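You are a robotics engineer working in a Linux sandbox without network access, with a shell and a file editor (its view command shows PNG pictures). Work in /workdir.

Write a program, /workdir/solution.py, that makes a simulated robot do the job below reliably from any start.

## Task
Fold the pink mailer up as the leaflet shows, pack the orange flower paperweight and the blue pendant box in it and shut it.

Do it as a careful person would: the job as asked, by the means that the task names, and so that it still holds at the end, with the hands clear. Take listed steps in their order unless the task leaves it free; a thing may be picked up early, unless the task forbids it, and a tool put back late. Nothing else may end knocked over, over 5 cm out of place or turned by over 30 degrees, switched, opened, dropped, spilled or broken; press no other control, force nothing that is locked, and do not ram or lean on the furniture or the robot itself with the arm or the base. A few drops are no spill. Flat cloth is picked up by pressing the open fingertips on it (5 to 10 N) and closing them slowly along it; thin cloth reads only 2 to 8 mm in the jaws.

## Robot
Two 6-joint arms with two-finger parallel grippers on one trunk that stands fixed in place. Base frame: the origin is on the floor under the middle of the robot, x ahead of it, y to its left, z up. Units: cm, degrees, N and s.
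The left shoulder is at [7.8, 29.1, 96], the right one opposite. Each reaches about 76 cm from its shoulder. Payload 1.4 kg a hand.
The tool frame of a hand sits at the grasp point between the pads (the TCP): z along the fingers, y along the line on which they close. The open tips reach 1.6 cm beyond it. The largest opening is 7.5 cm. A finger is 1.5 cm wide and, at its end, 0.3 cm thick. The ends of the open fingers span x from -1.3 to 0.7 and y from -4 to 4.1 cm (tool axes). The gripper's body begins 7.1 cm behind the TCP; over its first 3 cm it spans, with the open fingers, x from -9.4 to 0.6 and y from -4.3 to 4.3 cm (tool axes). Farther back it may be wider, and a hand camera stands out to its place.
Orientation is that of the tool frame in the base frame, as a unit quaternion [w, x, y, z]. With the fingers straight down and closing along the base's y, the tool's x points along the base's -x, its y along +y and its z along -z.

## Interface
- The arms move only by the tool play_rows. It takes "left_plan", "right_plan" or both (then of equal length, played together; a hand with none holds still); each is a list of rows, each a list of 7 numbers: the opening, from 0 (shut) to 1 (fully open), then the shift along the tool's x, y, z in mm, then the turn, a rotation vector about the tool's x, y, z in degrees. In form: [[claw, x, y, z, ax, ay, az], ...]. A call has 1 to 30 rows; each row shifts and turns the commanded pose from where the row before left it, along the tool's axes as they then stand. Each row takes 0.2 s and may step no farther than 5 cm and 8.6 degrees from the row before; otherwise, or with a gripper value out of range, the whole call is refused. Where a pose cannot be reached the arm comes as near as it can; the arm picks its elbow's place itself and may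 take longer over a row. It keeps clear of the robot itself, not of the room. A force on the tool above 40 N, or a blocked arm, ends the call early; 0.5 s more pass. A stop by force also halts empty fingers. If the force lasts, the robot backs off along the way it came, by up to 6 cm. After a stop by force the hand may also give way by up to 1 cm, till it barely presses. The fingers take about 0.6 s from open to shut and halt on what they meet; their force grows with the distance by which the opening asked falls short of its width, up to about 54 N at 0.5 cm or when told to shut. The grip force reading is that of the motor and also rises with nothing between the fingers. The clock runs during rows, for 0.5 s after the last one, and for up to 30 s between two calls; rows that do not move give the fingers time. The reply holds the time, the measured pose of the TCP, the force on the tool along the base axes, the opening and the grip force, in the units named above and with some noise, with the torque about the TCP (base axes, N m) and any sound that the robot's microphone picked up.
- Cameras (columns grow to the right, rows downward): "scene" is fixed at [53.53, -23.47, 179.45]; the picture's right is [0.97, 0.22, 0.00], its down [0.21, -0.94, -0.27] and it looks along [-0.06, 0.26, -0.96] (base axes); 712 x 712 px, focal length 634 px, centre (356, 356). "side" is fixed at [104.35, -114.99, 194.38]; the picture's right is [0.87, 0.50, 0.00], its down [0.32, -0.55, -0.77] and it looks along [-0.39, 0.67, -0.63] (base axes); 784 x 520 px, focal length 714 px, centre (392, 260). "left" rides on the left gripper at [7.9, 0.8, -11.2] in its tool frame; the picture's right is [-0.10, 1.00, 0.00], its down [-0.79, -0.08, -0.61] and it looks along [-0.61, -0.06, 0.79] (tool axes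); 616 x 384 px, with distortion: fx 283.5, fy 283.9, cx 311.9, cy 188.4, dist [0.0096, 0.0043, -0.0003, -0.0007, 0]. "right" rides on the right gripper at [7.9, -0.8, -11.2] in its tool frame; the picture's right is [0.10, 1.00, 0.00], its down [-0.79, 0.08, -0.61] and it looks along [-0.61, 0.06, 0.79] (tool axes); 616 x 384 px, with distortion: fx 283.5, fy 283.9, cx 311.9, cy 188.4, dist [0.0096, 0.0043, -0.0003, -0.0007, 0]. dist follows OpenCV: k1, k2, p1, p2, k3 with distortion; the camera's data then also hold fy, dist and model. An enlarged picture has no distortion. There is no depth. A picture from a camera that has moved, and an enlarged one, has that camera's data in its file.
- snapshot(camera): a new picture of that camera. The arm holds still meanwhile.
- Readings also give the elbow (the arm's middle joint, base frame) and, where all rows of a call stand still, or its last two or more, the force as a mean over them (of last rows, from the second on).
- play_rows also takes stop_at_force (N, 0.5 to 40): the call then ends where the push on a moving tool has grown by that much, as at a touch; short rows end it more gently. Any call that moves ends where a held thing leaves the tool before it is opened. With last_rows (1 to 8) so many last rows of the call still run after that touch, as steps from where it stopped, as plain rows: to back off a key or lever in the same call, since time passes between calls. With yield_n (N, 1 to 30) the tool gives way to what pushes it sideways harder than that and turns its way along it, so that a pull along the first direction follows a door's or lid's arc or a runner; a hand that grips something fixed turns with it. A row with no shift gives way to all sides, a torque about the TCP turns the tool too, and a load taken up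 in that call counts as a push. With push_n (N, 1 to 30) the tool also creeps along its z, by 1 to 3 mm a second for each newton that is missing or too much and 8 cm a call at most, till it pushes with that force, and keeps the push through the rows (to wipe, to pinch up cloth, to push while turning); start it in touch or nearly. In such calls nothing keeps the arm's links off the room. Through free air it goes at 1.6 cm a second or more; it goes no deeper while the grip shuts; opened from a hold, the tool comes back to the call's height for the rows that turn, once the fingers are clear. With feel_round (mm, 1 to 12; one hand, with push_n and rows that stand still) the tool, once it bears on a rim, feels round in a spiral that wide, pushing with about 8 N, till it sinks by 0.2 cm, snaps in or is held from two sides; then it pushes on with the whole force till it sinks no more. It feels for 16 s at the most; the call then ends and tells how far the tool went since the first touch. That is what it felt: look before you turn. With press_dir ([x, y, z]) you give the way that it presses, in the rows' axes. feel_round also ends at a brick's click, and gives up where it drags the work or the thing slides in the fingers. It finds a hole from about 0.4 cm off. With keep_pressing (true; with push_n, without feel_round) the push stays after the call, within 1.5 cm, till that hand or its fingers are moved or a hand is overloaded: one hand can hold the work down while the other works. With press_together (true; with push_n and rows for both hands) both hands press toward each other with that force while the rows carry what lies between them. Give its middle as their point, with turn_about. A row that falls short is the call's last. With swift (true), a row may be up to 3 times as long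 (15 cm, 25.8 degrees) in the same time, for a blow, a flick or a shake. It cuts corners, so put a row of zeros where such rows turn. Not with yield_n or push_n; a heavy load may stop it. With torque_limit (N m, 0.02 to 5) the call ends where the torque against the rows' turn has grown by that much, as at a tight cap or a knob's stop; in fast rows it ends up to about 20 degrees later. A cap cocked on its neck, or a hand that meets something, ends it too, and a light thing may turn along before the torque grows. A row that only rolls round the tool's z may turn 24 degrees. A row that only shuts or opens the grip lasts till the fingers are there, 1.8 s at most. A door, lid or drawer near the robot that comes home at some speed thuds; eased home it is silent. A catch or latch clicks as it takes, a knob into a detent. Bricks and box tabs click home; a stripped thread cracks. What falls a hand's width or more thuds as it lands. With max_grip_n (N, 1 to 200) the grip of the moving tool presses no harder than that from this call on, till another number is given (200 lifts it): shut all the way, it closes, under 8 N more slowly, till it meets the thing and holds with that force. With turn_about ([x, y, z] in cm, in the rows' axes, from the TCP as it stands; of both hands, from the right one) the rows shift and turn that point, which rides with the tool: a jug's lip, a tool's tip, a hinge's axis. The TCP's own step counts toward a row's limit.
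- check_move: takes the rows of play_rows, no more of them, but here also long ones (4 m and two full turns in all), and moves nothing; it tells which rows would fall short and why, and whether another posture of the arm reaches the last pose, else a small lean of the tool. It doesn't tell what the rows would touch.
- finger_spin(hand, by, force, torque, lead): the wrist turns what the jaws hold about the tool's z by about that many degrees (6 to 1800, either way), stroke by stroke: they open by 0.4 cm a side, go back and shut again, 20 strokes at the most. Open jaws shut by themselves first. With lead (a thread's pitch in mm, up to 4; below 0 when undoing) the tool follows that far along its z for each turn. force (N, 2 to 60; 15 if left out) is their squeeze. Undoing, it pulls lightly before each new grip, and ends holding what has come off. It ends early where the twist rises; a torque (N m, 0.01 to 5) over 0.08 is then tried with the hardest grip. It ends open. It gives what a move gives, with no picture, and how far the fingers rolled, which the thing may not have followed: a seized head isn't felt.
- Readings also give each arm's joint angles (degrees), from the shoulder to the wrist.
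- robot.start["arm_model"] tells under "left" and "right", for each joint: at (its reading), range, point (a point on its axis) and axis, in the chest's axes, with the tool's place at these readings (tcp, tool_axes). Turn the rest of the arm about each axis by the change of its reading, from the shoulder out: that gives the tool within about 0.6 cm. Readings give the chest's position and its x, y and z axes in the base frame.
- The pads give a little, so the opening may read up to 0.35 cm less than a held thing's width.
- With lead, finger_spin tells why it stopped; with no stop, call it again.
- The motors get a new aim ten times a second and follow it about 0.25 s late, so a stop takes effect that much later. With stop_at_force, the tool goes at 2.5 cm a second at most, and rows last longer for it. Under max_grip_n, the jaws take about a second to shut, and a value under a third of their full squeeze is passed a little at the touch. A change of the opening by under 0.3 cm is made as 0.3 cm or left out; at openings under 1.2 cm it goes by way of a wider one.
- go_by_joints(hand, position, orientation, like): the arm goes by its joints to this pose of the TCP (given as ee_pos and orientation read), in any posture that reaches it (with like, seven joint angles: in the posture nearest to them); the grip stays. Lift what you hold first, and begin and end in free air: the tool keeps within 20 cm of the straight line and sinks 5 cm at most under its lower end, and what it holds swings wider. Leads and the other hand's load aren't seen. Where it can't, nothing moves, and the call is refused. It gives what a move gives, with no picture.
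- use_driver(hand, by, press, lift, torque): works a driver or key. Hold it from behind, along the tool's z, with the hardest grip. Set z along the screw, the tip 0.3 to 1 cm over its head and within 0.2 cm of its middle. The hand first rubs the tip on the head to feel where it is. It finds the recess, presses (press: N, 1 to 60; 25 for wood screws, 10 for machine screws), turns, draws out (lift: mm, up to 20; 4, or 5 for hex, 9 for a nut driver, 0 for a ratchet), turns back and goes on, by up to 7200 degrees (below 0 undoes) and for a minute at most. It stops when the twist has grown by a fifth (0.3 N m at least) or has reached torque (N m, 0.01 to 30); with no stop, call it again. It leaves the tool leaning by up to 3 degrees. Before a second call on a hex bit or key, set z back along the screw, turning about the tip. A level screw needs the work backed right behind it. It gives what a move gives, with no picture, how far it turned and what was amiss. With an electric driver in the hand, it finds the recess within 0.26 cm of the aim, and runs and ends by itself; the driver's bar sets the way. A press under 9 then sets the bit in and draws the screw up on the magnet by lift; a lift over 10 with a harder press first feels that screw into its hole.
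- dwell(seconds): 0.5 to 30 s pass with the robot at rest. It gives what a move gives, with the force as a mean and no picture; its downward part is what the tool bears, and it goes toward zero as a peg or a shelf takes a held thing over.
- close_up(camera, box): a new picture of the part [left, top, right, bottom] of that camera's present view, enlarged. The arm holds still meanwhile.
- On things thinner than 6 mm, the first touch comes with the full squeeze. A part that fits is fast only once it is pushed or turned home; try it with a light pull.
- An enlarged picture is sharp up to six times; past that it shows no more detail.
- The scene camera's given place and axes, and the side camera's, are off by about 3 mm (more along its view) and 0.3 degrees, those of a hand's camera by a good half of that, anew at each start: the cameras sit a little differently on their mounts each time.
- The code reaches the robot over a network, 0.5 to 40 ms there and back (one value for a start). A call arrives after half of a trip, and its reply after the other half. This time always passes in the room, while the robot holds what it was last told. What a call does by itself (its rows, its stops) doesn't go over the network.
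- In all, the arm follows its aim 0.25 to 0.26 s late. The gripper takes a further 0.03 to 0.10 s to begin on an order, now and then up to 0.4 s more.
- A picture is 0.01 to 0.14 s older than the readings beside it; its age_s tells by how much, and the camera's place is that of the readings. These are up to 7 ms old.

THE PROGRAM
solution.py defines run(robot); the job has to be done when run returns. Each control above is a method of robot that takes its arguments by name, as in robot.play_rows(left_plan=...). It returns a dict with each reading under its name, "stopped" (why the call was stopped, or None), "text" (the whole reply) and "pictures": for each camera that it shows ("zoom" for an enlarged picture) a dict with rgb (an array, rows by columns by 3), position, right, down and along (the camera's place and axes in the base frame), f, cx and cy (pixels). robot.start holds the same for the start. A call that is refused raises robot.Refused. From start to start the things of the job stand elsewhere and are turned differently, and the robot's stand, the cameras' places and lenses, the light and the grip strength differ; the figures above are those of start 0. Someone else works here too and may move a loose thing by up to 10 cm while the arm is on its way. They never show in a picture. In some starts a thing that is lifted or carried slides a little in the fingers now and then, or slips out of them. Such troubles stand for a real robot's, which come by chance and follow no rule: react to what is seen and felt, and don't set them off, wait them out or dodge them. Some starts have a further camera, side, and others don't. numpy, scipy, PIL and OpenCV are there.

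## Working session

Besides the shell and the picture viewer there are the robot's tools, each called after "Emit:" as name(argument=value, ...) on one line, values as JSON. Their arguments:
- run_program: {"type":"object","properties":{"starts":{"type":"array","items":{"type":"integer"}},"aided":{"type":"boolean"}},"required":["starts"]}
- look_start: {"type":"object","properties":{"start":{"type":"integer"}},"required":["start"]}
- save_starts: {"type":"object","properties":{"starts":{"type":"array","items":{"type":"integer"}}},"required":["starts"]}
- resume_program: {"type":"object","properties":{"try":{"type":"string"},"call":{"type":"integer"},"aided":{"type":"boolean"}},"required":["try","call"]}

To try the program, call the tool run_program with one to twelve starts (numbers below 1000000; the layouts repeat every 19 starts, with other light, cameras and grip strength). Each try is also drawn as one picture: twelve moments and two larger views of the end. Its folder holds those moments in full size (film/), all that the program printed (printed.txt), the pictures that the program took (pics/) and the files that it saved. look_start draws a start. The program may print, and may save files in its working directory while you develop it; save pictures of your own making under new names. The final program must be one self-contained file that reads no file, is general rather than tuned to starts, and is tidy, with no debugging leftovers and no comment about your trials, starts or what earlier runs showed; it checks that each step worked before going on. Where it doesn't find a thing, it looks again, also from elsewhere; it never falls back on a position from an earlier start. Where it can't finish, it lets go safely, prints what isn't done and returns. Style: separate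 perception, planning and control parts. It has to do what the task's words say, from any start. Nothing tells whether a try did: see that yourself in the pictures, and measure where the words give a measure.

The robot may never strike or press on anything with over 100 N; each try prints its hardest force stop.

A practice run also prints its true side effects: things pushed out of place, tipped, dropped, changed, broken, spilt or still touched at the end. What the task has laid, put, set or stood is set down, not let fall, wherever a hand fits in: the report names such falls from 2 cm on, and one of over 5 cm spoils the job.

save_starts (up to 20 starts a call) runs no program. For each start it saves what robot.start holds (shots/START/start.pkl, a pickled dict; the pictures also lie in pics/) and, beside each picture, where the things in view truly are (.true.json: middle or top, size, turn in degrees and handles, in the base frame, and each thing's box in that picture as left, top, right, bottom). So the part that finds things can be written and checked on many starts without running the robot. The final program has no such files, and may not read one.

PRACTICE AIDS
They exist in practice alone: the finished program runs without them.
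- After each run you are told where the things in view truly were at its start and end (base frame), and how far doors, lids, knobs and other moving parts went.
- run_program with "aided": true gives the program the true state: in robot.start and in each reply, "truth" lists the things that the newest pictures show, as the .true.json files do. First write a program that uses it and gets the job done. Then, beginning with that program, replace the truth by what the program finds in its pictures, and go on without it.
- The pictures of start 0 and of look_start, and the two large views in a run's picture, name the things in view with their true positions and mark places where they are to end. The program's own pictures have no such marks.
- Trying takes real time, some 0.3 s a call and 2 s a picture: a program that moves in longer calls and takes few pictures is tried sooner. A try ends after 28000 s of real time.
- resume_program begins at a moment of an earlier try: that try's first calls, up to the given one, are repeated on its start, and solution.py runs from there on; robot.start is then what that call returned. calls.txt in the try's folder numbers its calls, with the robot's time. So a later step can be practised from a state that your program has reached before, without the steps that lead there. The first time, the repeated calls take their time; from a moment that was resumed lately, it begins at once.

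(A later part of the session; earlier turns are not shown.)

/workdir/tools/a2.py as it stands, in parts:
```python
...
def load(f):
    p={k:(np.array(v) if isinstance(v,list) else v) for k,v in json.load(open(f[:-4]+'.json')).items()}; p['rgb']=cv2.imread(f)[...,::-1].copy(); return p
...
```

```bash
cd /workdir; sed -n 260,505p src/x_lab.py; cat src/e29.py src/e28.py src/e27.py; cat tools/off.py
```

```text
    def off(R):
        c=BOTH_FINGERS[:,:3]@transpose(R); best=tip_reach(R,n)
        for p in(panel,)+tuple(extra):
            o,ax=mm.frames()[p]; L=(P+c-o)@ax; b=np.maximum((L[...,:2]@PANEL_SIDES[p][:,:2].T+PANEL_SIDES[p][:,2]).max(-1),0); r=BOTH_FINGERS[:,3]
            best=np.maximum(best,np.where(b<r,np.sqrt(np.maximum(r*r-b*b,0))+L[...,2],-9).max(-1))
        return best
    lk=lambda R:((off(R)-tip_reach(R,n))/give)**2+over(-elev(R,n),-8,25)+upright(55)(R)
    return Station(lambda R:P+n*(CARD/2+off(R))[...,None],lk,mailer=mm,touching=(panel,)+tuple(extra),**kw)
def ear_stations(m,ear,angles):
    s=1 if 'right' in ear else -1; sv=1 if 'back' in ear else -1
    out=[against(m.folded({ear:a}),ear,s*12.1,sv*(7.6 if sv>0 else 6.6),.5 if sv>0 else .25) for a in angles]
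    f=out[0]; n=-m.folded({ear:angles[0]}).facing(ear)
    return [Station(lambda R,k=k:f.place(R)+.8*n-k*R[...,2],f.liking,mailer=m,touching=(ear,) if k==0 else (),steady=20) for k in(5,0)]+out
def k1_stations(m,s,angles):
    w=('left' if s<0 else 'right')+' lid wing'; d=m.way(s,0); T=(w,'lid'); K='back wall'
    lk=lambda mm:lambda R:over(elev(R,mm.facing('lid')),38,5)+(degs(-R[...,2],unit(d+.8*Z))/30)**2+(R[:,:,0]@d/.5)**2
    low=lambda u,z:lambda R:m.at(s*u,15.8)+Z*(z+tip_reach(R,Z))[:,None]
    out=[Station(low(13.5,2.5),lk(m),touching=T),Station(low(13.2,.15),lk(m),touching=T,steady=20),Station(low(10,.15),lk(m),mailer=m.folded({w:60}),touching=T,steady=20),
         Station(low(6,.3),lk(m),mailer=m.folded({w:60,K:6}),touching=T,steady=20,load=-1.5*d)]
    for a in angles:
        mm=m.folded({K:a,w:45}); out.append(Station(on_face(mm.on('lid',s*5.8,15.3),-mm.facing('lid')),lk(mm),mailer=mm,touching=T))
    return out
def do_K(j,h='left',top=97,log=()):
    m=j.m; K='back wall'; A=(12,28,45,62,80,top); s=SIDE[h]
    sweep(j,h,k1_stations(m,-s,A),[m.at(s*u,v,.15) for u,v in((1,0),(3,-1),(5,-1))],[m,m.folded({K:top})],K,A,4,N=20,most=3.5,back=45,log=log)
def k1_stations(m,s,angles):
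    w=('left' if s<0 else 'right')+' lid wing'; d=m.way(s,0); T=(w,'lid'); K='back wall'
    lk=lambda mm:lambda R:over(elev(R,mm.facing('lid')),38,5)+(degs(-R[...,2],unit(d+.8*Z))/40)**2+(R[:,:,0]@d/.5)**2
    low=lambda u,z:lambda R:m.at(s*u,15.8)+Z*(z+tip_reach(R,Z))[:,None]
    out=[Station(low(13.5,2.5),lk(m),touching=T),Station(low(13.2,.15),lk(m),touching=T,steady=20),Station(low(10,.15),lk(m),mailer=m.folded({w:80}),touching=T,steady=20),
         Station(low(6,.3),lk(m),mailer=m.folded({w:90,K:6}),touching=T,steady=20,load=-1.5*d)]
    for a in angles:
        mm=m.folded({K:a,w:90}); out.append(Station(on_face(mm.on('lid',s*5.8,15.3),-mm.facing('lid')),lk(mm),mailer=mm,touching=T))
    return out
def pair(j,h,stations,points,states,gap=0,attitudes=None,hold_on=('base',),hold_like=ANY,limit=60):
    b=j.body; hh=OTHER[h]; work=Course(j.scene,h,stations,attitudes); _,_,free=work.best(); best=None
    for k,P in enumerate(points):
        lk=lambda R:upright(38)(R)+(np.abs(R[...,2,1])*gap*3)**2+hold_like(R)
        st=[Station(on_face(P+2.5*Z,Z),lk,gap,touching=hold_on)]+[Station(on_face(P,Z),lambda R:lk(R)*.3,gap,mailer=mm,touching=hold_on,steady=30) for mm in states]
        holder=Course(j.scene,hh,st); c,hp,hb=holder.best(free[::max(1,len(free)//4)],b.arms[hh].aim_joints)
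        c2,wp,wb=work.best(hb[1],b.arms[h].aim_joints); c,hp,hb=holder.best(wb,b.arms[hh].aim_joints)
        if best is None or c+c2+1.5*k<best[0]: best=(c+c2+1.5*k,c,c2,hp,wp,hb,st)
    if best[0]>=limit: print(np.round(best[:3],1)); why(j,h,stations,attitudes,best[5][1]); print('   holder'); why(j,hh,best[6]); raise Stuck('pair')
    print('pair',h,np.round(best[:3],1),'hold',(best[3][1].tip-j.m.origin)@j.m.axes,j.descr(best[3][:1]),'work',j.descr(best[4])); return best[3],best[4]
def do_K2(j,h='left',top=150,log=()):
    m=j.m; K='back wall'; s=SIDE[h]; a0=m.folds[K]; A=[a0+5,82,100,115,128,137,144,top]; T=(K,'lid'); w=[]
    for a in A:
        mm=m.folded({K:a}); n=-mm.facing(K); u=-s*np.interp(a,[90,135],[5.8,2]); v=np.interp(a,[100,128,137],[15.3,11.5,9.7])
        w.append(Station(on_face(mm.on(K,u,v),n),lambda R,n=n:over(-elev(R,n),-12,10)+upright(60)(R),mailer=mm,touching=T+(h+' lid wing',)))
    f=w[0]; n=-m.facing(K); w=[Station(lambda R,k=k:f.place(R)+1.8*n-k*R[...,2],f.liking,mailer=m,touching=f.touching if k==0 else (),steady=20) for k in(8,0)]+w
    o=OTHER[h]
    sweep(j,h,w,[m.at(s*u,-1.5,.15) for u in(8,10.5,13)],[m.folded({K:a}) for a in(100,125,top)],K,A,2,N=24,most=14,back=82,log=log,gap=5.5,hold_on=('base',o+' outer wall',o+' wall top'),hold_like=lambda R:(R[...,1]@m.way(1,0)/.2)**2)
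def ear_stations(m,ear,angles):
    s=1 if 'right' in ear else -1; sv=1 if 'back' in ear else -1
    out=[against(m.folded({ear:a}),ear,s*12.1,sv*(5.15+np.interp(a,[0,75,150],[1.1,2.1,1.1])),.3) for a in angles]
    f=out[0]; n=-m.folded({ear:angles[0]}).facing(ear)
    return [Station(lambda R,k=k:f.place(R)+.8*n-k*R[...,2],f.liking,mailer=m,touching=(ear,) if k==0 else (),steady=20) for k in(5,0)]+out
def do_K(j,h='left',top=150,log=()):
    m=j.m; b=j.body; K='back wall'; s=SIDE[h]; o=OTHER[h]; A=(12,28,45,62,80); ways=lambda A:[m.folded({K:a}).facing(K) for a in A]
    st=k1_stations(m,-s,A); hp,wp=pair(j,h,st,[m.at(s*u,v,.15) for u,v in((1,0),(3,-1),(5,-1))],[m,m.folded({K:A[-1]})]); hold(j,o,hp,20)
    b.travel(j.scene,h,wp[0]); b.move(h,wp[1:4],step=.8); follow(j,h,wp[4:],ways(A),force=2.5,most=3.5,step=1.2)
    both(j,h,wp[6:8][::-1],o,1); unhold(j,o); j.scene.mailer=m.folded({K:45}); j.sync('K1',(0,3,3),20)
    A=[45,62,80,100,115,128,137,144,top]; w=st[6:9]
    for a in A[3:]:
        mm=m.folded({K:a}); n=-mm.facing(K); u=-s*np.interp(a,[90,135],[5.8,2]); v=np.interp(a,[100,128,137],[15.3,11.5,9.7])
        w.append(Station(on_face(mm.on(K,u,v),n),lambda R,n=n:over(-elev(R,n),-12,10)+upright(60)(R),mailer=mm,touching=(K,'lid',h+' lid wing')))
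    w[0].attitudes=wp[6].R[None]
    hp,wp=pair(j,h,w,[m.at(s*u,-1.5,.15) for u in(10.5,13,8)],[m.folded({K:a}) for a in(90,100,110,120,130,140,top)],gap=5.5,hold_on=('base',o+' outer wall',o+' wall top'),hold_like=lambda R:(R[...,1]@m.way(1,0)/.2)**2)
    hold(j,o,hp,24); f=follow(j,h,wp[1:],ways(A[1:]),force=1.5,most=14,log=list(log),step=1.2); b.wait(10)
    e=wp[2]; both(j,h,wp[2:-1][::-1]+[e.but(-7*e.R[:,2])],o,1,step=1.5); unhold(j,o)
    j.scene.mailer=m.folded({K:90}); b.rest(j.scene,h); b.rest(j.scene,o); j.look('K')
def press_options(j,points,states,gap=0,on=('base',)):
    lk=lambda R:upright(38)(R)+(np.abs(R[...,2,1])*gap*3)**2
    return [([Station(on_face(P+2.5*Z,Z),lk,gap,touching=on)]+[Station(on_face(P,Z),lambda R:lk(R)*.3,gap,mailer=mm,touching=on,steady=30) for mm in states],None) for P in points]
def clamp_options(j,panel,uvs,states,m=None,out=4.5,open_gap=3,on=()):
    m=m or j.m; T=(panel,)+on; A=grip_attitudes(m.facing(panel))
    return [([Station(lambda R,P=m.on(panel,*uv):P-out*R[...,2],upright(45),open_gap,touching=T),Station(m.on(panel,*uv),ANY,open_gap,touching=T,steady=30)]+[Station(m.on(panel,*uv),ANY,.3,mm,T,steady=30) for mm in states],A) for uv in uvs]
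def pair2(j,h,stations,options,attitudes=None,limit=60):
    b=j.body; hh=OTHER[h]; work=Course(j.scene,h,stations,attitudes); _,_,free=work.best(); best=None
    for k,(st,A) in enumerate(options):
        holder=Course(j.scene,hh,st,A); c,hp,hb=holder.best(free[::max(1,len(free)//4)],b.arms[hh].aim_joints)
        c2,wp,wb=work.best(hb[-1],b.arms[h].aim_joints); c,hp,hb=holder.best(wb,b.arms[hh].aim_joints)
        if best is None or c+c2+k<best[0]: best=(c+c2+k,c,c2,hp,wp,hb,st,A)
    if best[0]>=limit: print(np.round(best[:3],1)); why(j,h,stations,attitudes,best[5][-1]); print('   holder'); why(j,hh,best[6],best[7]); raise Stuck('pair')
    print('pair',h,np.round(best[:3],1),'hold',(best[3][1].tip-j.m.origin)@j.m.axes,j.descr(best[3][-1:]),'work',j.descr(best[4])); return best[3],best[4]
def clamp(j,h,P,N=3,G=25):
    b=j.body; b.travel(j.scene,h,P[0]); b.move(h,[P[1]],step=1.5); b.move(h,[P[1].but(gap=0)]*3+[P[1].but(gap=0,load=-N*Z)],max_grip_n=G)
def unclamp(j,h,P):
    b=j.body; a=b.arms[h].aim.but(load=NO_LOAD); g=P[0].gap; b.move(h,[a]+[a.but(gap=g)]*3+[a.but(-4.5*a.R[:,2],gap=g)],step=1.5,max_grip_n=200)
def ear_stations(m,ear,angles):
    s=1 if 'right' in ear else -1; sv=1 if 'back' in ear else -1
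    out=[against(m.folded({ear:a}),ear,s*12.0,sv*(5.15+np.interp(a,[60,150],[2.4,1.6])),.9) for a in angles]
    f=out[0]; n=-m.folded({ear:angles[0]}).facing(ear)
    return [Station(lambda R,k=k:f.place(R)+.5*n-k*R[...,2],f.liking,mailer=m,touching=(ear,) if k==0 else (),steady=20) for k in(5,0)]+out
def do_ear(j,ear,top=152,log=()):
    m=j.m; b=j.body; h=ear.split()[0]; hh=OTHER[h]; a0=m.folds[ear]; A=list(np.linspace(a0+10,top,int((top-a0)/26)+1)); s=SIDE[h]; front='front' in ear; F='front wall'
    if front: m=m.folded({F:86}); opt=clamp_options(j,F,[(s*u,-8.2) for u in(3,5.5)],[m],m)
    else: opt=press_options(j,[m.at(s*u,v,.15) for u,v in((2,0),(4,0),(6,0))],[m])
    hp,wp=pair2(j,h,ear_stations(m,ear,[a0]+A)[:2]+ear_stations(m,ear,A)[2:],opt)
    clamp(j,hh,hp) if front else hold(j,hh,hp,18)
    b.travel(j.scene,h,wp[0]); b.move(h,wp[1:2],step=.8)
    f=follow(j,h,wp[2:],[m.folded({ear:a}).facing(ear) for a in A],force=.7,most=3,log=list(log),step=1.2); b.wait(10)
    k=min(range(len(A)),key=lambda i:abs(A[i]-70)); P=wp[2+k:][::-1][1:]; e=P[-1]
    both(j,h,P+[e.but(-.5*m.folded({ear:A[k]}).facing(ear)-5*e.R[:,2])],hh,1,step=1.5); unclamp(j,hh,hp) if front else unhold(j,hh)
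    j.scene.mailer=j.m.folded({ear:90}); b.rest(j.scene,h); b.rest(j.scene,hh); j.look(SHORT(ear))
def ear_approach(m,ear,f):
    s=1 if 'right' in ear else -1; n=-m.facing(ear); o=m.frames()[ear][1]@[s,0,0]; nn=unit(n*[1,1,0])
    return [Station(lambda R,d=d,k=k:f.place(R)+1.1*nn+d*o-k*R[...,2],f.liking,mailer=m,touching=(ear,) if d==0 else (),steady=20) for d,k in((2.5,3),(2.5,0),(0,0))]
def do_ear(j,ear,top=152,log=()):
    m=j.m; b=j.body; h=ear.split()[0]; hh=OTHER[h]; a0=m.folds[ear]; A=list(np.linspace(a0+10,top,int((top-a0)/26)+1)); s=SIDE[h]; front='front' in ear; F='front wall'
    if front: m=m.folded({F:86}); opt=clamp_options(j,F,[(s*u,-8.2) for u in(3,5.5)],[m],m)
    else: opt=press_options(j,[m.at(s*u,v,.15) for u,v in((2,0),(4,0),(6,0))],[m])
    st=ear_stations(m,ear,[a0]+A)[2:]; hp,wp=pair2(j,h,ear_approach(m,ear,st[0])+st[1:],opt)
    clamp(j,hh,hp) if front else hold(j,hh,hp,18)
    b.travel(j.scene,h,wp[0]); b.move(h,wp[1:3],step=1)
    f=follow(j,h,wp[3:],[m.folded({ear:a}).facing(ear) for a in A],force=.7,most=3,log=list(log),step=1.2); b.wait(10)
    k=min(range(len(A)),key=lambda i:abs(A[i]-70)); P=wp[3+k:][::-1][1:]; e=P[-1]
    both(j,h,P+[e.but(-.5*m.folded({ear:A[k]}).facing(ear)-5*e.R[:,2])],hh,1,step=1.5); unclamp(j,hh,hp) if front else unhold(j,hh)
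    j.scene.mailer=j.m.folded({ear:90}); b.rest(j.scene,h); b.rest(j.scene,hh); j.look(SHORT(ear))
ROLL=[ # outer, top, inner, tilt, gap (None: trailing finger on the wall), force
 (14,0,26,42,0,1.2),(32,0,32,42,0,1.3),(52,0,35,42,0,1.4),(72,0,35,40,0,1.5),(88,8,36,36,3,2),(91,25,38,32,5.6,2.5),(91,42,38,28,5.8,2.8),
 (91,52,38,26,None,3),(91,70,40,20,None,3),(91,88,44,12,None,3),(91,90,62,6,None,3),(91,90,76,2,None,3),(91,90,86,0,None,3)]
def roll_stations(m,side,v=-1,r=3.3):
    s=1 if side=='right' else -1; out=m.way(s,0); ax=np.cross(Z,out); O,T,I=(side+x for x in(' outer wall',' wall top',' inner wall'))
    A=np.array([turn(ax,t)@turn(m.way(1,0),l)@np.c_[np.cross(y,-Z),y,-Z] for t in range(0,49,4) for l in range(0,45,5) for y in(out,-out)])
    yo=lambda R:R[...,1]*np.sign(R[...,1]@out)[...,None]; tilt=lambda R:np.degrees(np.arcsin(-yo(R)[...,2]))
    lk=lambda t,w=7:lambda R:((tilt(R)-t)/w)**2+(R[...,2,0]/.6)**2
    low=lambda u,z:lambda R:m.at(s*u,v)+Z*(z+tip_reach(R,Z))[:,None]
    st=[Station(low(u,z),lk(42),touching=(I,) if z<1 else (),steady=k) for u,z,k in((21.3,2.5,1),(21,.15,20),(18.6,.15,20))]
    for o,t,i,ti,g,f in ROLL:
        mm=m.folded({O:o,T:t,I:i}); n=-mm.facing(I); P=mm.on(I,s*(INNER_U+r),v); load=-f*n
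        if g is None: g=(WALL_U+.1-(P+.2*n-m.origin)@out)/cos(ti); load=load-(np.minimum(f*n@out,0)*-1+3.5)*out if False else -f*n*Z-3.5*out
        st.append(Station(lambda R,P=P,n=n,g=g:P+n*(CARD/2+tip_reach(R,n)*(1 if g==0 else .6))[...,None]+yo(R)*g/2,lk(ti,7 if g==0 else 3),g,mm,(O,T,I,side+' front ear',side+' back ear'),load))
    return st,A
def prop_option(j,ear,states):
    m=j.m; K='back wall'; s=1 if 'right' in ear else -1; k0=m.folds[K]; m=m.folded({ear:90}); g=lambda mm:mm.on(ear,s*11.4,7.0); T=(ear,ear.replace('back','front')); U=m.way(1,0)
    A=np.array([turn(U,l)@np.c_[np.cross(y,-Z),y,-Z] for l in range(-20,31,5) for y in(U,-U)]); up=lambda a:turn(U,(a-k0)*.8)
    st=[Station(lambda R:g(m)-4.5*R[...,2],ANY,3,touching=T),Station(g(m),ANY,3,touching=T,steady=50)]
    st+=[Station(g(m.folded({K:a})),ANY,.3,m.folded({K:a}),T,-f*Z,50,up(a)) for a,f in zip(np.linspace(k0,92,4)[1:],(5,7,10))]
    return st+[Station(g(m.folded({K:92})),ANY,.3,mm,T,-14*Z,50,up(92)) for mm in states],A
def do_roll(j,h,prop,log=True):
    b=j.body; hh=OTHER[h]; s=-SIDE[h]; K='back wall'; m=j.m.folded({K:92}) if prop else j.m; O,T,I=(h+x for x in(' outer wall',' wall top',' inner wall'))
    st,A=roll_stations(m,h); states=[x.mailer for x in st[7:12:2]]
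    for x in st: x.mailer=x.mailer or m
    hp,wp=pair2(j,h,st,[prop_option(j,hh+' back ear',states)] if prop else press_options(j,[m.at(-s*u,v,.15) for u,v in((3,-1),(5,-1),(5,-3))],states),A,limit=150)
    if prop:
        clamp(j,hh,hp,2,25); b.move(hh,[p.but(gap=0) for p in hp[2:6]],step=.6,swing=3); j.scene.mailer=m; j.look('propped'); j.show(hh); d=j.m.origin-m.origin; wp=[p.but(d) for p in wp]
    else: hold(j,hh,hp,18)
    b.travel(j.scene,h,wp[0]); b.move(h,wp[1:3],step=1); arm=b.arms[h]
    for k,p in enumerate(wp[3:]):
        both(j,h,[p],hh,1,step=1,swing=4)
        if log: j.zoom(h,m.at(s*8,0,4),8) if k%2 else None; print('  ',ROLL[k][:3],'->',[j.r.T[x]['now'] for x in(O,T,I,K)],'err',(p.tip-arm.tip)@m.axes,'gap %.1f'%p.gap,arm.gap,arm.grip)
    p=wp[-1]; c=p.but(m.way(s,0)*((WALL_U-.35)-(p.tip-j.m.origin)@m.way(s,0)),gap=0,load=-2*m.way(s,0)-2*Z)
    both(j,h,[c]*4,hh,1); j.zoom(h,m.at(s*8,0,4),8); print('   shut',[j.r.T[x]['now'] for x in(O,T,I,K)],arm.gap,arm.grip)
    c=c.but(load=NO_LOAD); both(j,h,[c],hh,1); b.move(h,[c.but(gap=3)]*3+[c.but(-5*c.R[:,2],gap=3)],step=1.5); j.scene.mailer=j.m.folded({O:90,T:90,I:90})
    unclamp(j,hh,hp) if prop else unhold(j,hh); b.rest(j.scene,h); b.rest(j.scene,hh); j.look('roll')
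def compliance(arm):
    J=jacobian(arm.hand,arm.aim_joints)[:3]; return J@np.diag(np.degrees(1/JOINT_STIFFNESS))@J.T*np.degrees(1)/100
def servo(j,h,p,extra,most=9,tol=.3,tries=3,react=1,**kw):
    arm=j.body.arms[h]
    for t in range(tries):
        L=p.load[:3]+extra; L=L*min(1,most/max(np.linalg.norm(L),1e-6)); extra=L-p.load[:3]
        both(j,h,[p.but(load=L)],OTHER[h],react,**kw); e=p.tip-arm.tip
        extra=extra+.7*np.linalg.solve(compliance(arm)+.08*np.eye(3),e)
        if np.linalg.norm(e)<tol: break
    return extra,t+1
ROLL=[ # outer, top, inner, tilt, gap (None: trailing finger on the wall), force, r
 (14,4,28,42,0,1.2,2.8),(34,5,30,42,0,1.3,2.6),(56,5,30,42,0,1.4,2.4),(78,5,30,40,0,1.5,2),(90,10,34,38,0,3,1.6),(91,25,36,36,3.2,4,1.5),(91,42,38,32,3.6,4.5,1.5),
 (91,56,38,28,None,4.5,1.5),(91,74,40,22,None,4.5,1.6),(91,88,44,14,None,4,1.9),(91,90,62,7,None,3.5,2.4),(91,90,76,2,None,3,2.9),(91,90,86,0,None,3,3.2)]
def roll_stations(m,side,v=0,mA=None):
    s=1 if side=='right' else -1; out=m.way(s,0); ax=np.cross(Z,out); O,T,I=(side+x for x in(' outer wall',' wall top',' inner wall')); mA=mA or m
    A=np.array([turn(ax,t)@turn(m.way(1,0),l)@np.c_[np.cross(y,-Z),y,-Z] for t in range(0,49,4) for l in range(0,45,5) for y in(out,-out)])
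    yo=lambda R:R[...,1]*np.sign(R[...,1]@out)[...,None]; tilt=lambda R:np.degrees(np.arcsin(-yo(R)[...,2]))
    lk=lambda t,w=7:lambda R:((tilt(R)-t)/w)**2+(R[...,2,0]/.9)**2
    low=lambda u,z:lambda R:m.at(s*u,v)+Z*(z+tip_reach(R,Z))[:,None]
    st=[Station(low(u,z),lk(42),mailer=mA,touching=(I,) if z<1 else (),steady=k) for u,z,k in((21.3,2.5,1),(21,.15,20),(18.4,.15,20))]
    for o,t,i,ti,g,f,r in ROLL:
        mm=(m if o>85 else mA).folded({O:o,T:t,I:i}); n=-mm.facing(I); P=mm.on(I,s*(INNER_U+r),v); load=-f*n
        if g is None: g=(WALL_U+.1-(P+.2*n-m.origin)@out)/cos(ti); load=-f*n*Z-3*out
        st.append(Station(lambda R,P=P,n=n,g=g:P+n*(CARD/2+tip_reach(R,n)*(1 if g==0 else .6))[...,None]+yo(R)*g/2,lk(ti,7 if g==0 else 4),g,mm,(O,T,I,side+' front ear',side+' back ear'),load))
    return st,A
def prop_option(j,ear,states):
    m=j.m; K='back wall'; s=1 if 'right' in ear else -1; k0=m.folds[K]; m=m.folded({ear:90}); g=lambda mm:mm.on(ear,s*11.4,7.0); T=(ear,ear.replace('back','front')); U=m.way(1,0)
    A=np.array([turn(U,l)@np.c_[np.cross(y,-Z),y,-Z] for l in range(-20,31,4) for y in(U,-U)]); up=lambda a:turn(U,a-k0)
    st=[Station(lambda R:g(m)-4.5*R[...,2],ANY,3,touching=T),Station(g(m),ANY,3,touching=T,steady=50)]
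    st+=[Station(g(m.folded({K:a})),ANY,.3,m.folded({K:min(a,92)}),T,-f*Z,50,up(a)) for a,f in(((k0+75)/2,6),(75,12),(94,15))]
    return st+[Station(g(m.folded({K:94})),ANY,.3,mm,T,-15*Z,50,up(94)) for mm in states],A
def do_roll(j,h,prop,log=True):
    b=j.body; hh=OTHER[h]; s=-SIDE[h]; K='back wall'; m=j.m.folded({K:92}) if prop else j.m; O,T,I=(h+x for x in(' outer wall',' wall top',' inner wall'))
    st,A=roll_stations(m,h,mA=m.folded({K:75}) if prop else m); states=[x.mailer for x in st[7:12:2]]
    hp,wp=pair2(j,h,st,[prop_option(j,hh+' back ear',states)] if prop else press_options(j,[m.at(-s*u,v,.15) for u,v in((3,-1),(5,-1),(5,-3))],states),A,limit=150)
    if prop:
        clamp(j,hh,hp,2,25); b.move(hh,[p.but(gap=0) for p in hp[2:4]],step=.6,swing=3); j.scene.mailer=m.folded({K:75}); j.look('propped'); j.show(hh); d=j.m.origin-m.origin; wp=[p.but(d) for p in wp]
    else: hold(j,hh,hp,18)
    b.travel(j.scene,h,wp[0]); b.move(h,wp[1:3],step=1); arm=b.arms[h]; x=np.zeros(3)
    for k,p in enumerate(wp[3:]):
        if k==5 and prop: b.move(hh,[hp[4].but(gap=0,load=b.arms[hh].aim.load[:3]-3*Z)],step=.6,swing=3)
        x,n=servo(j,h,p,x,step=1,swing=4)
        if log:
            if k%2: j.zoom(h,m.at(s*8,0,4),8)
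            t=true_mailer(j.r); print('  ',ROLL[k][:3],'->',[j.r.T[x]['now'] for x in(O,T,I,K)],n,'err',(p.tip-arm.tip)@m.axes,'L',arm.aim.load[:3]@m.axes,'gap %.1f'%p.gap,arm.gap,arm.grip,((t.origin-m.origin)@m.axes)[:2],t.yaw-m.yaw)
    p=wp[-1]; c=p.but(m.way(s,0)*((WALL_U-.35)-(p.tip-j.m.origin)@m.way(s,0)),gap=0,load=-2*m.way(s,0)-2*Z)
    both(j,h,[c]*4,hh,1); j.zoom(h,m.at(s*8,0,4),8); print('   shut',[j.r.T[x]['now'] for x in(O,T,I,K)],arm.gap,arm.grip)
    c=c.but(load=NO_LOAD); both(j,h,[c],hh,1); b.move(h,[c.but(gap=3)]*3+[c.but(-5*c.R[:,2],gap=3)],step=1.5); j.scene.mailer=j.m.folded({O:90,T:90,I:90})
    unclamp(j,hh,hp) if prop else unhold(j,hh); b.rest(j.scene,h); b.rest(j.scene,hh); j.look('roll')
def both(j,h,poses,hh,react,**kw):
    b=j.body; rows=[]; hr=[]; base=b.arms[hh].aim; opt={k:kw.pop(k) for k in('max_grip_n',) if k in kw}
    for p in poses:
        r=b.arms[h].rows_along([p],**kw); rows+=r
        L=np.r_[-react*p.load[:2],base.load[2:]]; a=b.arms[hh].aim.load
        for t in np.linspace(0,1,len(r)+1)[1:]: hr+=b.arms[hh].rows_to(base.but(load=a+t*(L-a)))
    if not b.play({h:rows,hh:hr},**opt): b.play({h:b.arms[h].rows_along([poses[-1]],**kw),hh:b.arms[hh].rows_along([base.but(load=L)])},**opt)
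ROLL=[ # outer, top, inner, tilt, gap (None: trailing finger on the wall), force, r
 (12,8,36,42,0,1.2,2.8),(32,8,38,42,0,1.3,2.7),(55,8,36,42,0,1.3,2.6),(78,7,33,40,0,1.3,2.6),(90,10,40,38,3,1.8,2.6),(90,12,60,34,5,2,2.6),(90,12,78,30,5.2,2,2.6),
 (90,12,90,28,None,2,2.6),(90,12,110,18,None,2,2.6),(90,12,130,9,None,2,2.6),(90,25,133,3,None,2.5,2.7),(90,45,126,0,None,3,2.7)]
def prop_option(j,ear,states):
    m=j.m; K='back wall'; s=1 if 'right' in ear else -1; k0=m.folds[K]; m=m.folded({ear:90}); g=lambda mm:mm.on(ear,s*11.1,7.6); T=(ear,ear.replace('back','front')); U=m.way(1,0)
    A=np.array([turn(U,l)@np.c_[np.cross(y,-Z),y,-Z] for l in range(-20,31,4) for y in(U,-U)]); up=lambda a:turn(U,a-k0)
    st=[Station(lambda R:g(m)-4.5*R[...,2],ANY,3,touching=T),Station(g(m),ANY,3,touching=T,steady=50)]
    st+=[Station(g(m.folded({K:min(a,93)})),ANY,.3,m.folded({K:min(a,92)}),T,-f*Z,50,up(a)) for a,f in(((k0+75)/2,6),(75,12),(97,15))]
    return st+[Station(g(m.folded({K:93})),ANY,.3,mm,T,-15*Z,50,up(97)) for mm in states],A
def do_roll(j,h,prop,log=True):
    b=j.body; hh=OTHER[h]; s=-SIDE[h]; K='back wall'; m=j.m.folded({K:92}) if prop else j.m; O,T,I=(h+x for x in(' outer wall',' wall top',' inner wall'))
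    st,A=roll_stations(m,h,mA=m.folded({K:75}) if prop else m); states=[x.mailer for x in st[7:12:2]]
    hp,wp=pair2(j,h,st,[prop_option(j,hh+' back ear',states)] if prop else press_options(j,[m.at(-s*u,v,.15) for u,v in((3,-1),(5,-1),(5,-3))],states),A,limit=150)
    if prop:
        clamp(j,hh,hp,2,28); b.move(hh,[p.but(gap=0) for p in hp[2:4]],step=.6,swing=3); j.scene.mailer=m.folded({K:75}); j.look('propped'); j.show(hh); d=j.m.origin-m.origin; wp=[p.but(d) for p in wp]
    else: hold(j,hh,hp,18)
    b.travel(j.scene,h,wp[0]); b.move(h,wp[1:3],step=1); arm=b.arms[h]; x=np.zeros(3)
    for k,p in enumerate(wp[3:]):
        if k==5 and prop: b.move(hh,[hp[4].but(gap=0,load=b.arms[hh].aim.load[:3]-3*Z)],step=.6,swing=3); j.sync('K up',(0,3,4),14)
        x,n=servo(j,h,p,x,step=1,swing=4,tries=2)
        if log and k>3:
            if k%2: j.zoom(h,m.at(s*8,0,4),8)
            print('  ',ROLL[k][:3],'->',[j.r.T[x]['now'] for x in(O,T,I)],n,'err',(p.tip-arm.tip)@m.axes,'L',arm.aim.load[:3]@m.axes,'gap %.1f'%p.gap,arm.gap,arm.grip)
    j.hp=hp; j.last=wp[-1]
def finish_roll(j,h,prop,G=8):
    b=j.body; hh=OTHER[h]; s=-SIDE[h]; m=j.m; p=j.last; arm=b.arms[h]; O,T,I=(h+x for x in(' outer wall',' wall top',' inner wall'))
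    note=lambda t:print('   ',t,[j.r.T[x]['now'] for x in(O,T,I)],j.loc(h),arm.gap,arm.grip,arm.force@m.axes)
    c=p.but(m.way(s,0)*((WALL_U-.35)-(p.tip-m.origin)@m.way(s,0)),gap=0,load=-1*m.way(s,0)); b.move(h,[c]*5,max_grip_n=G); note('shut')
    for N in(6,12,18,24,30):
        b.move(h,[c.but(load=-N*Z)]); note(N)
        if j.loc(h)[2]<1.4: break
    j.zoom(h,m.at(s*8,0,4),8); note('z')
    c=c.but(Z*(arm.tip-c.tip)[2],load=NO_LOAD); both(j,h,[c],hh,1); b.move(h,[c.but(gap=3)]*3+[c.but(-5*c.R[:,2],gap=3)],step=1.5,max_grip_n=200); j.scene.mailer=j.m.folded({O:90,T:90,I:90})
    unclamp(j,hh,j.hp) if prop else unhold(j,hh); b.rest(j.scene,h); b.rest(j.scene,hh); j.look('roll')
def run(robot):
    j=begin(robot); b=j.body; j.snap('scene')
    do_roll(j,'left',True); mark(j,'PRE'); finish_roll(j,'left',True); mark(j,'RL')
    if j.m.folds['left wall top']>60: do_roll(j,'right',False); finish_roll(j,'right',False); mark(j,'RR')
def things(j):
    B=j.scene.things['board']; B.centre[2]=74.55; B.half[2]=.55
    for n,k,hs in(('paperweight','orange flower paperweight',(2.2,2.2,1.1)),('box','blue pendant box',(3.5,3.5,1.))):
        t=j.r.T[k]; j.scene.things[n]=Block(-np.array(hs),hs,np.array(t['centre']),turn(Z,t['yaw']))
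def run(robot):
    j=begin(robot); b=j.body; j.snap('scene'); things(j); shift_by_wall(j,'left',(39,10),-85); b.rest(j.scene,'left'); j.look('shift')
    e='right back ear'; do_ear(j,e,log=[e,'back wall']); mark(j,'E')
    do_roll(j,'left',True); mark(j,'RL')
    do_roll(j,'right',False); mark(j,'RR')
def run(robot):
    j=begin(robot); b=j.body; j.snap('scene'); m=j.m
    for e,w in(('right back ear','back wall'),('left back ear','back wall'),('left front ear','front wall'),('right front ear','front wall')):
        do_ear(j,e,log=[e,w]); mark(j,SHORT(e))
"""offline: exec solution.py with a kinematic stand-in robot"""
import pickle,sys,numpy as np,time,os
os.chdir('/tmp'); G={'__name__':'sol'}
import types; mod=types.ModuleType('sol'); sys.modules['sol']=mod; G=mod.__dict__
exec(compile(open('/workdir/solution.py').read(),'solution.py','exec'),G)
class Fake:
    Refused=RuntimeError
    def __init__(s): s.start=pickle.load(open('/workdir/shots/9/start.pkl','rb')); s.start['truth']=[]
    def __getattr__(s,n):
        def f(**kw):
            for h in('left','right'):
                if h+'_plan' in kw: assert 0<len(kw[h+'_plan'])<=30
            return {'stopped':None,'text':'','pictures':{**s.start['pictures'],'zoom':s.start['pictures']['scene']}}
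        return f
def play(self,plans,**o):
    for h in plans:
        a=self.arms[h]; a.read_joints=a.aim_joints-a.offset; a.read_pose=G['forward'](h,a.read_joints)
    return True
G['Body'].play=play
if 'Lab' in G: G['Lab'].look=lambda s,*a,**k:None
if __name__=='__main__':
    t=time.time(); G['run'](Fake()); print('cpu',round(time.time()-t,1))
```

View /workdir/pics/leaf.png

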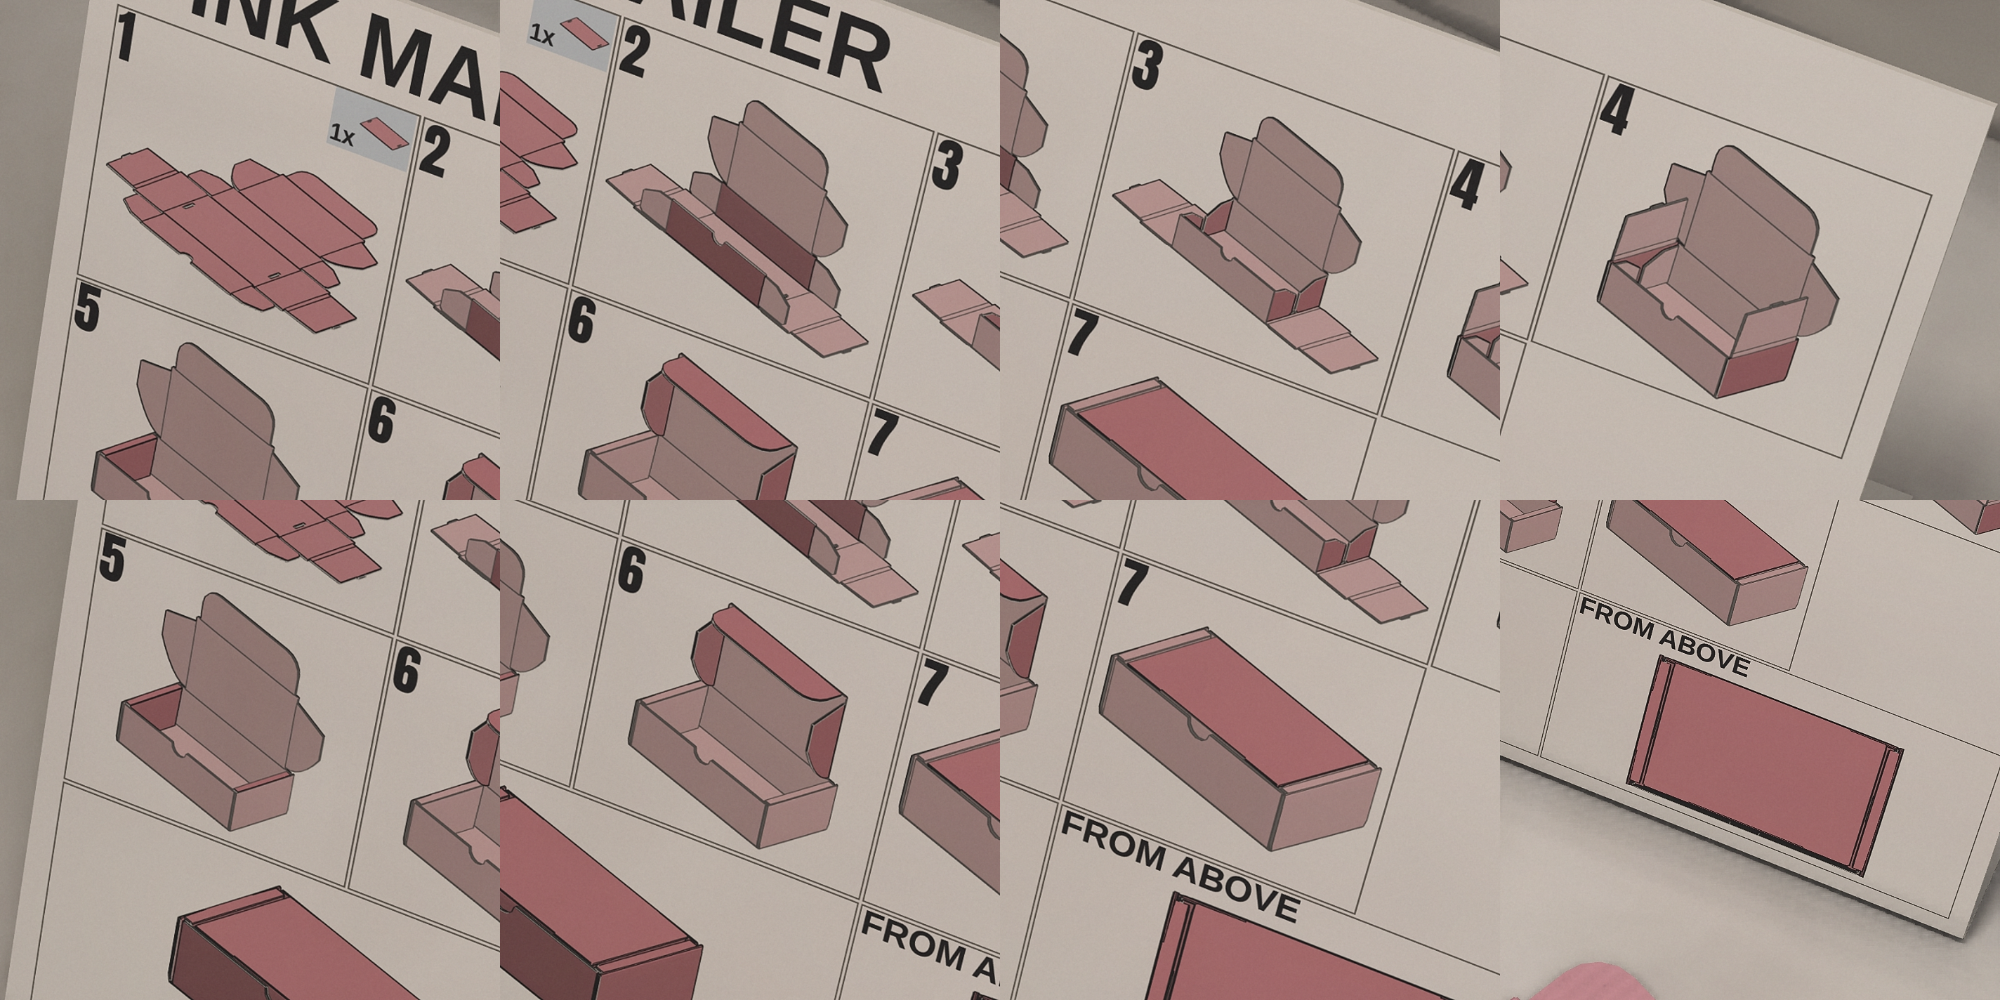

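```bash
cd /workdir; for r in 048 049 050 051; do echo == $r; grep -v "^TEXT" runs/${r}_start9/printed.txt | grep -- "->" | cut -c1-170 | head -14; done; python3 - <<'E'
import json
t=json.load(open('shots/9/pics/000_scene.true.json')) if __import__('os').path.exists('shots/9/pics/000_scene.true.json') else None
import glob
f=glob.glob('shots/9/pics/*scene*.true.json')[0]; t=json.load(open(f))
t=t if isinstance(t,list) else t.get('things',t)
for x in t:
    if 'left' in x['name'] and ('top' in x['name'] or 'inner' in x['name']): print(x)
E
```

```text
== 048
   (14, 0, 26) -> [11.4, 6.0, 33.1, 83.9] err [-0.13  0.17  0.24] gap 0.0 0.0 0.0
   (32, 0, 32) -> [28.8, 7.0, 34.6, 83.8] err [-0.23  0.17  0.13] gap 0.0 0.0 0.1
   (52, 0, 35) -> [50.0, 7.4, 34.7, 83.8] err [-0.17  0.14  0.13] gap 0.0 0.0 0.0
   (72, 0, 35) -> [62.2, 6.8, 32.0, 83.8] err [1.15 0.2  0.38] gap 0.0 0.0 0.2
   (88, 8, 36) -> [88.5, -1.0, 13.8, 84.8] err [0.33 1.26 0.45] gap 3.0 2.98 0.0
   (91, 25, 38) -> [90.6, -1.0, 9.3, 85.1] err [0.96 1.83 0.95] gap 5.6 5.56 0.0
   (91, 42, 38) -> [90.5, -5.4, 6.6, 85.5] err [1.09 2.15 1.22] gap 5.8 5.84 0.0
   (91, 52, 38) -> [90.5, -7.5, 4.1, 85.6] err [0.97 2.   1.3 ] gap 4.5 4.42 0.1
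   (91, 70, 40) -> [90.6, -7.2, 3.0, 85.7] err [1.08 1.93 1.45] gap 4.3 4.42 0.1
   (91, 88, 44) -> [90.4, -3.5, 10.0, 85.7] err [0.5  1.49 1.  ] gap 3.5 3.42 0.0
   (91, 90, 62) -> [89.5, -0.8, 12.0, 85.8] err [-0.06  0.96  0.5 ] gap 2.6 2.44 0.0
   (91, 90, 76) -> [88.4, -0.4, 14.1, 85.8] err [-0.51  0.53  0.14] gap 1.8 1.76 0.0
   (91, 90, 86) -> [86.6, 1.0, 17.1, 85.4] err [-0.46 -0.26 -0.37] gap 1.3 1.39 0.1
   (14, 0, 26) -> [11.4, 7.9, 35.5, 54.1] err [ 0.1  -0.82 -0.19] gap 0.0 0.0 43.9
== 049
   (14, 4, 28) -> [9.8, 7.8, 38.3, 75.4] 1 err [ 0.05 -0.01  0.19] L [0.86 0.   0.83] gap 0.0 0.0 0.1 [-0.09  0.11] 0.0
   (34, 5, 30) -> [28.3, 8.9, 40.2, 75.4] 1 err [-0.05  0.21  0.07] L [ 1.08 -0.11  0.96] gap 0.0 0.0 0.1 [-0.1   0.01] 0.0
   (56, 5, 30) -> [53.6, 7.8, 36.5, 75.4] 2 err [-0.2   0.02 -0.09] L [0.93 0.4  0.22] gap 0.0 0.0 0.0 [-0.01 -0.1 ] 1.0
   (78, 5, 30) -> [77.4, 5.4, 30.3, 75.7] 2 err [0.07 0.15 0.08] L [ 0.87  0.93 -0.62] gap 0.0 0.0 0.1 [0. 0.] 1.0
   (90, 10, 34) -> [90.5, 8.8, 37.2, 75.7] 2 err [-0.18 -0.06 -0.05] L [ 1.22  1.05 -1.91] gap 0.0 0.0 0.4 [-0.01 -0.1 ] 1.0
== 050
   (14, 4, 28) -> [10.6, 7.6, 37.5, 75.5] 1 err [-0.01  0.01  0.17] L [0.86 0.   0.83] gap 0.0 0.0 0.1 [-0.09  0.11] 0.0
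   (34, 5, 30) -> [28.1, 8.8, 39.5, 75.5] 1 err [-0.03  0.24  0.11] L [ 0.99 -0.12  0.95] gap 0.0 0.0 0.1 [-0.1   0.01] 0.0
   (56, 5, 30) -> [52.8, 8.1, 36.8, 75.5] 2 err [-0.1   0.09  0.01] L [1.   0.42 0.3 ] gap 0.0 0.0 0.0 [0. 0.] 1.0
   (78, 5, 30) -> [77.7, 6.3, 32.5, 75.5] 1 err [-0.14  0.21 -0.03] L [ 0.8   0.45 -0.19] gap 0.0 0.0 0.0 [0. 0.] 0.0
   (90, 10, 34) -> [90.5, 9.7, 38.5, 75.5] 2 err [-0.26  0.1  -0.11] L [ 1.16  0.95 -2.14] gap 0.0 0.0 0.6 [-0.09  0.11] 0.0
   (91, 25, 36) -> [84.2, 13.1, 69.4, 75.5] 3 err [-0.06 -0.38  0.01] L [-1.63 -0.48 -2.56] gap 3.2 3.22 0.9 [0.01 0.1 ] -1.0
   (91, 42, 38) -> [78.2, 11.2, 108.4, 75.5] 3 err [0.55 0.56 0.71] L [-1.68 -0.59 -1.81] gap 3.6 3.63 0.5 [0.01 0.1 ] -1.0
   (91, 56, 38) -> [90.1, 7.8, 111.9, 75.5] 3 err [-0.09  0.39  0.28] L [ 0.39  0.09 -0.62] gap 2.6 2.53 2.4 [0.01 0.1 ] -1.0
   (91, 74, 40) -> [90.5, 8.4, 116.0, 75.5] 1 err [-0.17  0.19 -0.16] L [0.14 0.25 0.1 ] gap 2.6 2.52 2.1 [0.12 0.19] -2.0
   (91, 88, 44) -> [86.9, 8.3, 126.8, 75.5] 3 err [-0.1  -0.51 -0.37] L [ 0.01  1.21 -1.1 ] gap 2.5 2.51 0.4 [0.12 0.19] -2.0
   (91, 90, 62) -> [90.4, 9.6, 138.1, 75.5] 3 err [-0.4  -0.66 -0.47] L [-0.33  0.76 -1.76] gap 2.2 2.3 0.5 [0.12 0.19] -2.0
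   (91, 90, 76) -> [90.5, 30.5, 130.4, 75.5] 3 err [-0.44 -0.81 -0.68] L [0. 0. 0.] gap 1.7 1.72 2.6 [0.12 0.19] -2.0
   (91, 90, 86) -> [90.5, 47.2, 124.7, 75.5] 3 err [-0.37 -0.7  -0.33] L [-1.12  0.36 -6.32] gap 1.2 1.32 3.8 [0.13 0.29] -2.0
== 051
   (90, 10, 40) -> [90.5, 10.8, 43.0] 2 err [-0.22 -0.07 -0.19] L [ 0.86  1.33 -2.05] gap 3.0 3.0 0.4
   (90, 12, 60) -> [90.3, 12.1, 58.2] 2 err [-0.36 -0.59 -0.38] L [-1.02  0.54 -2.3 ] gap 5.0 5.03 1.1
   (90, 12, 78) -> [90.0, 12.1, 91.6] 2 err [0.22 0.09 0.33] L [-2.43 -0.47 -1.46] gap 5.2 5.03 1.0
   (90, 12, 90) -> [90.5, 10.3, 97.5] 1 err [-0.2   0.15  0.03] L [ 0.59 -0.8  -0.72] gap 3.2 3.35 2.3
   (90, 12, 110) -> [90.5, 9.8, 120.0] 1 err [-0.19  0.13 -0.01] L [ 0.29 -0.72 -0.37] gap 2.7 2.56 0.7
   (90, 12, 130) -> [90.5, 9.0, 140.6] 1 err [-0.22  0.02 -0.11] L [ 0.08 -0.53 -0.01] gap 2.0 1.81 2.0
   (90, 25, 133) -> [90.5, 15.4, 138.4] 2 err [-0.27 -0.09 -0.5 ] L [-0.19  0.72 -1.78] gap 1.6 1.61 5.9
   (90, 45, 126) -> [90.5, 24.4, 135.1] 2 err [-0.38 -0.12 -0.67] L [-0.33  3.09 -5.61] gap 1.2 1.44 13.9
{'name': 'pink mailer left wall top', 'centre': [40.8, 35.8, 74.1], 'moves': 'turns', 'axis': [1.0, 0.07, 0.0], 'pivot': [40.8, 35.4, 74.1], 'now': -0.0, 'shut_open': [90.0, 0.0], 'box': [373, 202, 430, 226]}
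{'name': 'pink mailer left inner wall', 'centre': [40.6, 38.7, 74.1], 'handles': [[40.4, 40.5, 74.1]], 'moves': 'turns', 'axis': [1.0, 0.07, 0.0], 'pivot': [40.8, 36.1, 74.1], 'now': -0.0, 'shut_open': [90.0, 0.0], 'box': [388, 182, 441, 222]}
```

```bash
cd /workdir; for r in 049 050 051; do echo == $r; grep -v "^TEXT" runs/${r}_start9/printed.txt | grep -v -- "->" | cut -c1-220 | tail -14; done; grep -h "^straddle\|^W\|^F " runs/042_start9/printed.txt | cut -c1-200 | head; ls runs/050_start9/pics | head -30
```

```text
== 049
propped | moved [-0.19  0.12] 0.0 tilt 0 FW=86 BW=75 RFE=91 RBE=89 RIW=17 LFE=86 LBE=92 LIW=22 LLW=27
 right tip [8.27 2.41 2.24] err [-0.41 -0.29 -0.45] F [-2.72  2.15  8.3 ] gap 0.25 24.3
Traceback (most recent call last):
  File "solution.py", line 1083, in run
    do_roll(j,'left',True); mark(j,'RL')
    ~~~~~~~^^^^^^^^^^^^^^^
  File "solution.py", line 1072, in do_roll
    if k==5 and prop: b.move(hh,[hp[4].but(gap=0,load=b.arms[hh].aim.load-3*Z)],step=.6,swing=3)
                                                      ~~~~~~~~~~~~~~~~~~~^~~~
ValueError: operands could not be broadcast together with shapes (6,) (3,) 
== 050
pair left [56.4 34.5 21.9] hold [8.49 4.18 3.46] 49@-90/x-90 work 42@-157/x-80 42@-157/x-80 42@-157/x-80 42@-157/x-80 42@-157/x-80 44@-150/x-77 46@-144/x-73 48@-130/x-68 48@-130/x-68 49@-122/x-66 47@-119/x-68 46@-116/x-7
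propped | moved [-0.19  0.12] 0.0 tilt 0 FW=86 BW=75 RFE=91 RBE=89 RIW=17 LFE=86 LBE=92 LIW=22 LLW=27
 right tip [8.23 2.36 2.24] err [-0.45 -0.34 -0.45] F [-2.93  3.27  8.2 ] gap 0.24 23.3
   shut [90.6, 55.3, 122.9, 75.5] 0.9 20.4
roll | moved [ 0.36 -0.43] 1.0 tilt 0 FW=88 BW=55 RFE=90 RBE=88 RIW=17 LFE=89 LBE=83 LOW=52 LWT=27 LIW=79 LLW=27
MARK RL call 332 t 0
== 051
pair left [43.3 28.7 14.6] hold [8.49 4.81 3.71] 52@-90/x-90 work 42@-157/x-80 42@-157/x-80 42@-157/x-80 42@-157/x-80 42@-157/x-80 44@-150/x-77 46@-144/x-73 48@-130/x-68 46@-127/x-70 47@-119/x-68 47@-119/x-68 43@-108/x-7
propped | moved [-0.19  0.12] 0.0 tilt 0 FW=86 BW=74 RFE=91 RBE=89 RIW=17 LFE=86 LBE=92 LIW=22 LLW=27
 right tip [8.23 2.87 2.84] err [-0.45 -0.28 -0.36] F [-2.93  3.27  8.8 ] gap 0.22 28.3
K up | moved [0.11 0.09] -2.0 tilt 0 FW=86 BW=76 RFE=92 RBE=87 RIW=17 LFE=90 LBE=92 LOW=90 LWT=10 LIW=42 LLW=3
MARK PRE call 313 t 0
    shut [90.5, 26.4, 133.7] [-7.74  0.16  4.09] 1.46 6.9 [1.72 0.15 4.4 ]
    6 [90.5, 27.7, 133.5] [-7.83  0.05  3.78] 1.46 7.1 [ 1.69 -3.66 15.2 ]
    12 [90.5, 31.1, 132.0] [-7.86 -0.12  3.4 ] 1.46 6.4 [ 0.5  -0.04 14.3 ]
    18 [90.5, 33.4, 130.9] [-7.88 -0.14  3.29] 1.43 5.8 [ 1.3  -0.11 13.  ]
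    24 [90.5, 35.2, 130.1] [-7.9  -0.17  3.22] 1.41 4.8 [ 1.2 -0.  11.6]
    30 [90.5, 36.6, 129.5] [-7.9  -0.19  3.13] 1.41 4.3 [ 1.61  1.16 10.2 ]
    z [90.5, 36.7, 129.4] [-7.9  -0.19  3.13] 1.41 4.3 [ 1.61  1.16 10.2 ]
roll | moved [-13.88  -6.01] -23.0 tilt 46 FW=79 BW=77 RFE=91 RBE=71 RIW=17 LFE=90 LBE=90 LOW=90 LWT=27 LIW=124 LLW=14
MARK RL call 326 t 0
straddle left lid wing left 13.0 30@-94/x-89 48@-42/x-110
W | moved [1.55 0.99] 0.0 tilt 5 FW=77 RFE=-20 RIW=17 LFE=-20 LIW=3 LLW=20
straddle left inner wall left 1.0 6@-113/x-90 42@-9/x-94
340_zoom.json
340_zoom.png
341_scene.json
341_scene.png
346_zoom.json
346_zoom.png
351_zoom.json
351_zoom.png
355_zoom.json
355_zoom.png
362_zoom.json
362_zoom.png
370_zoom.json
370_zoom.png
375_zoom.json
375_zoom.png
382_zoom.json
382_zoom.png
387_zoom.json
387_zoom.png
393_zoom.json
393_zoom.png
```

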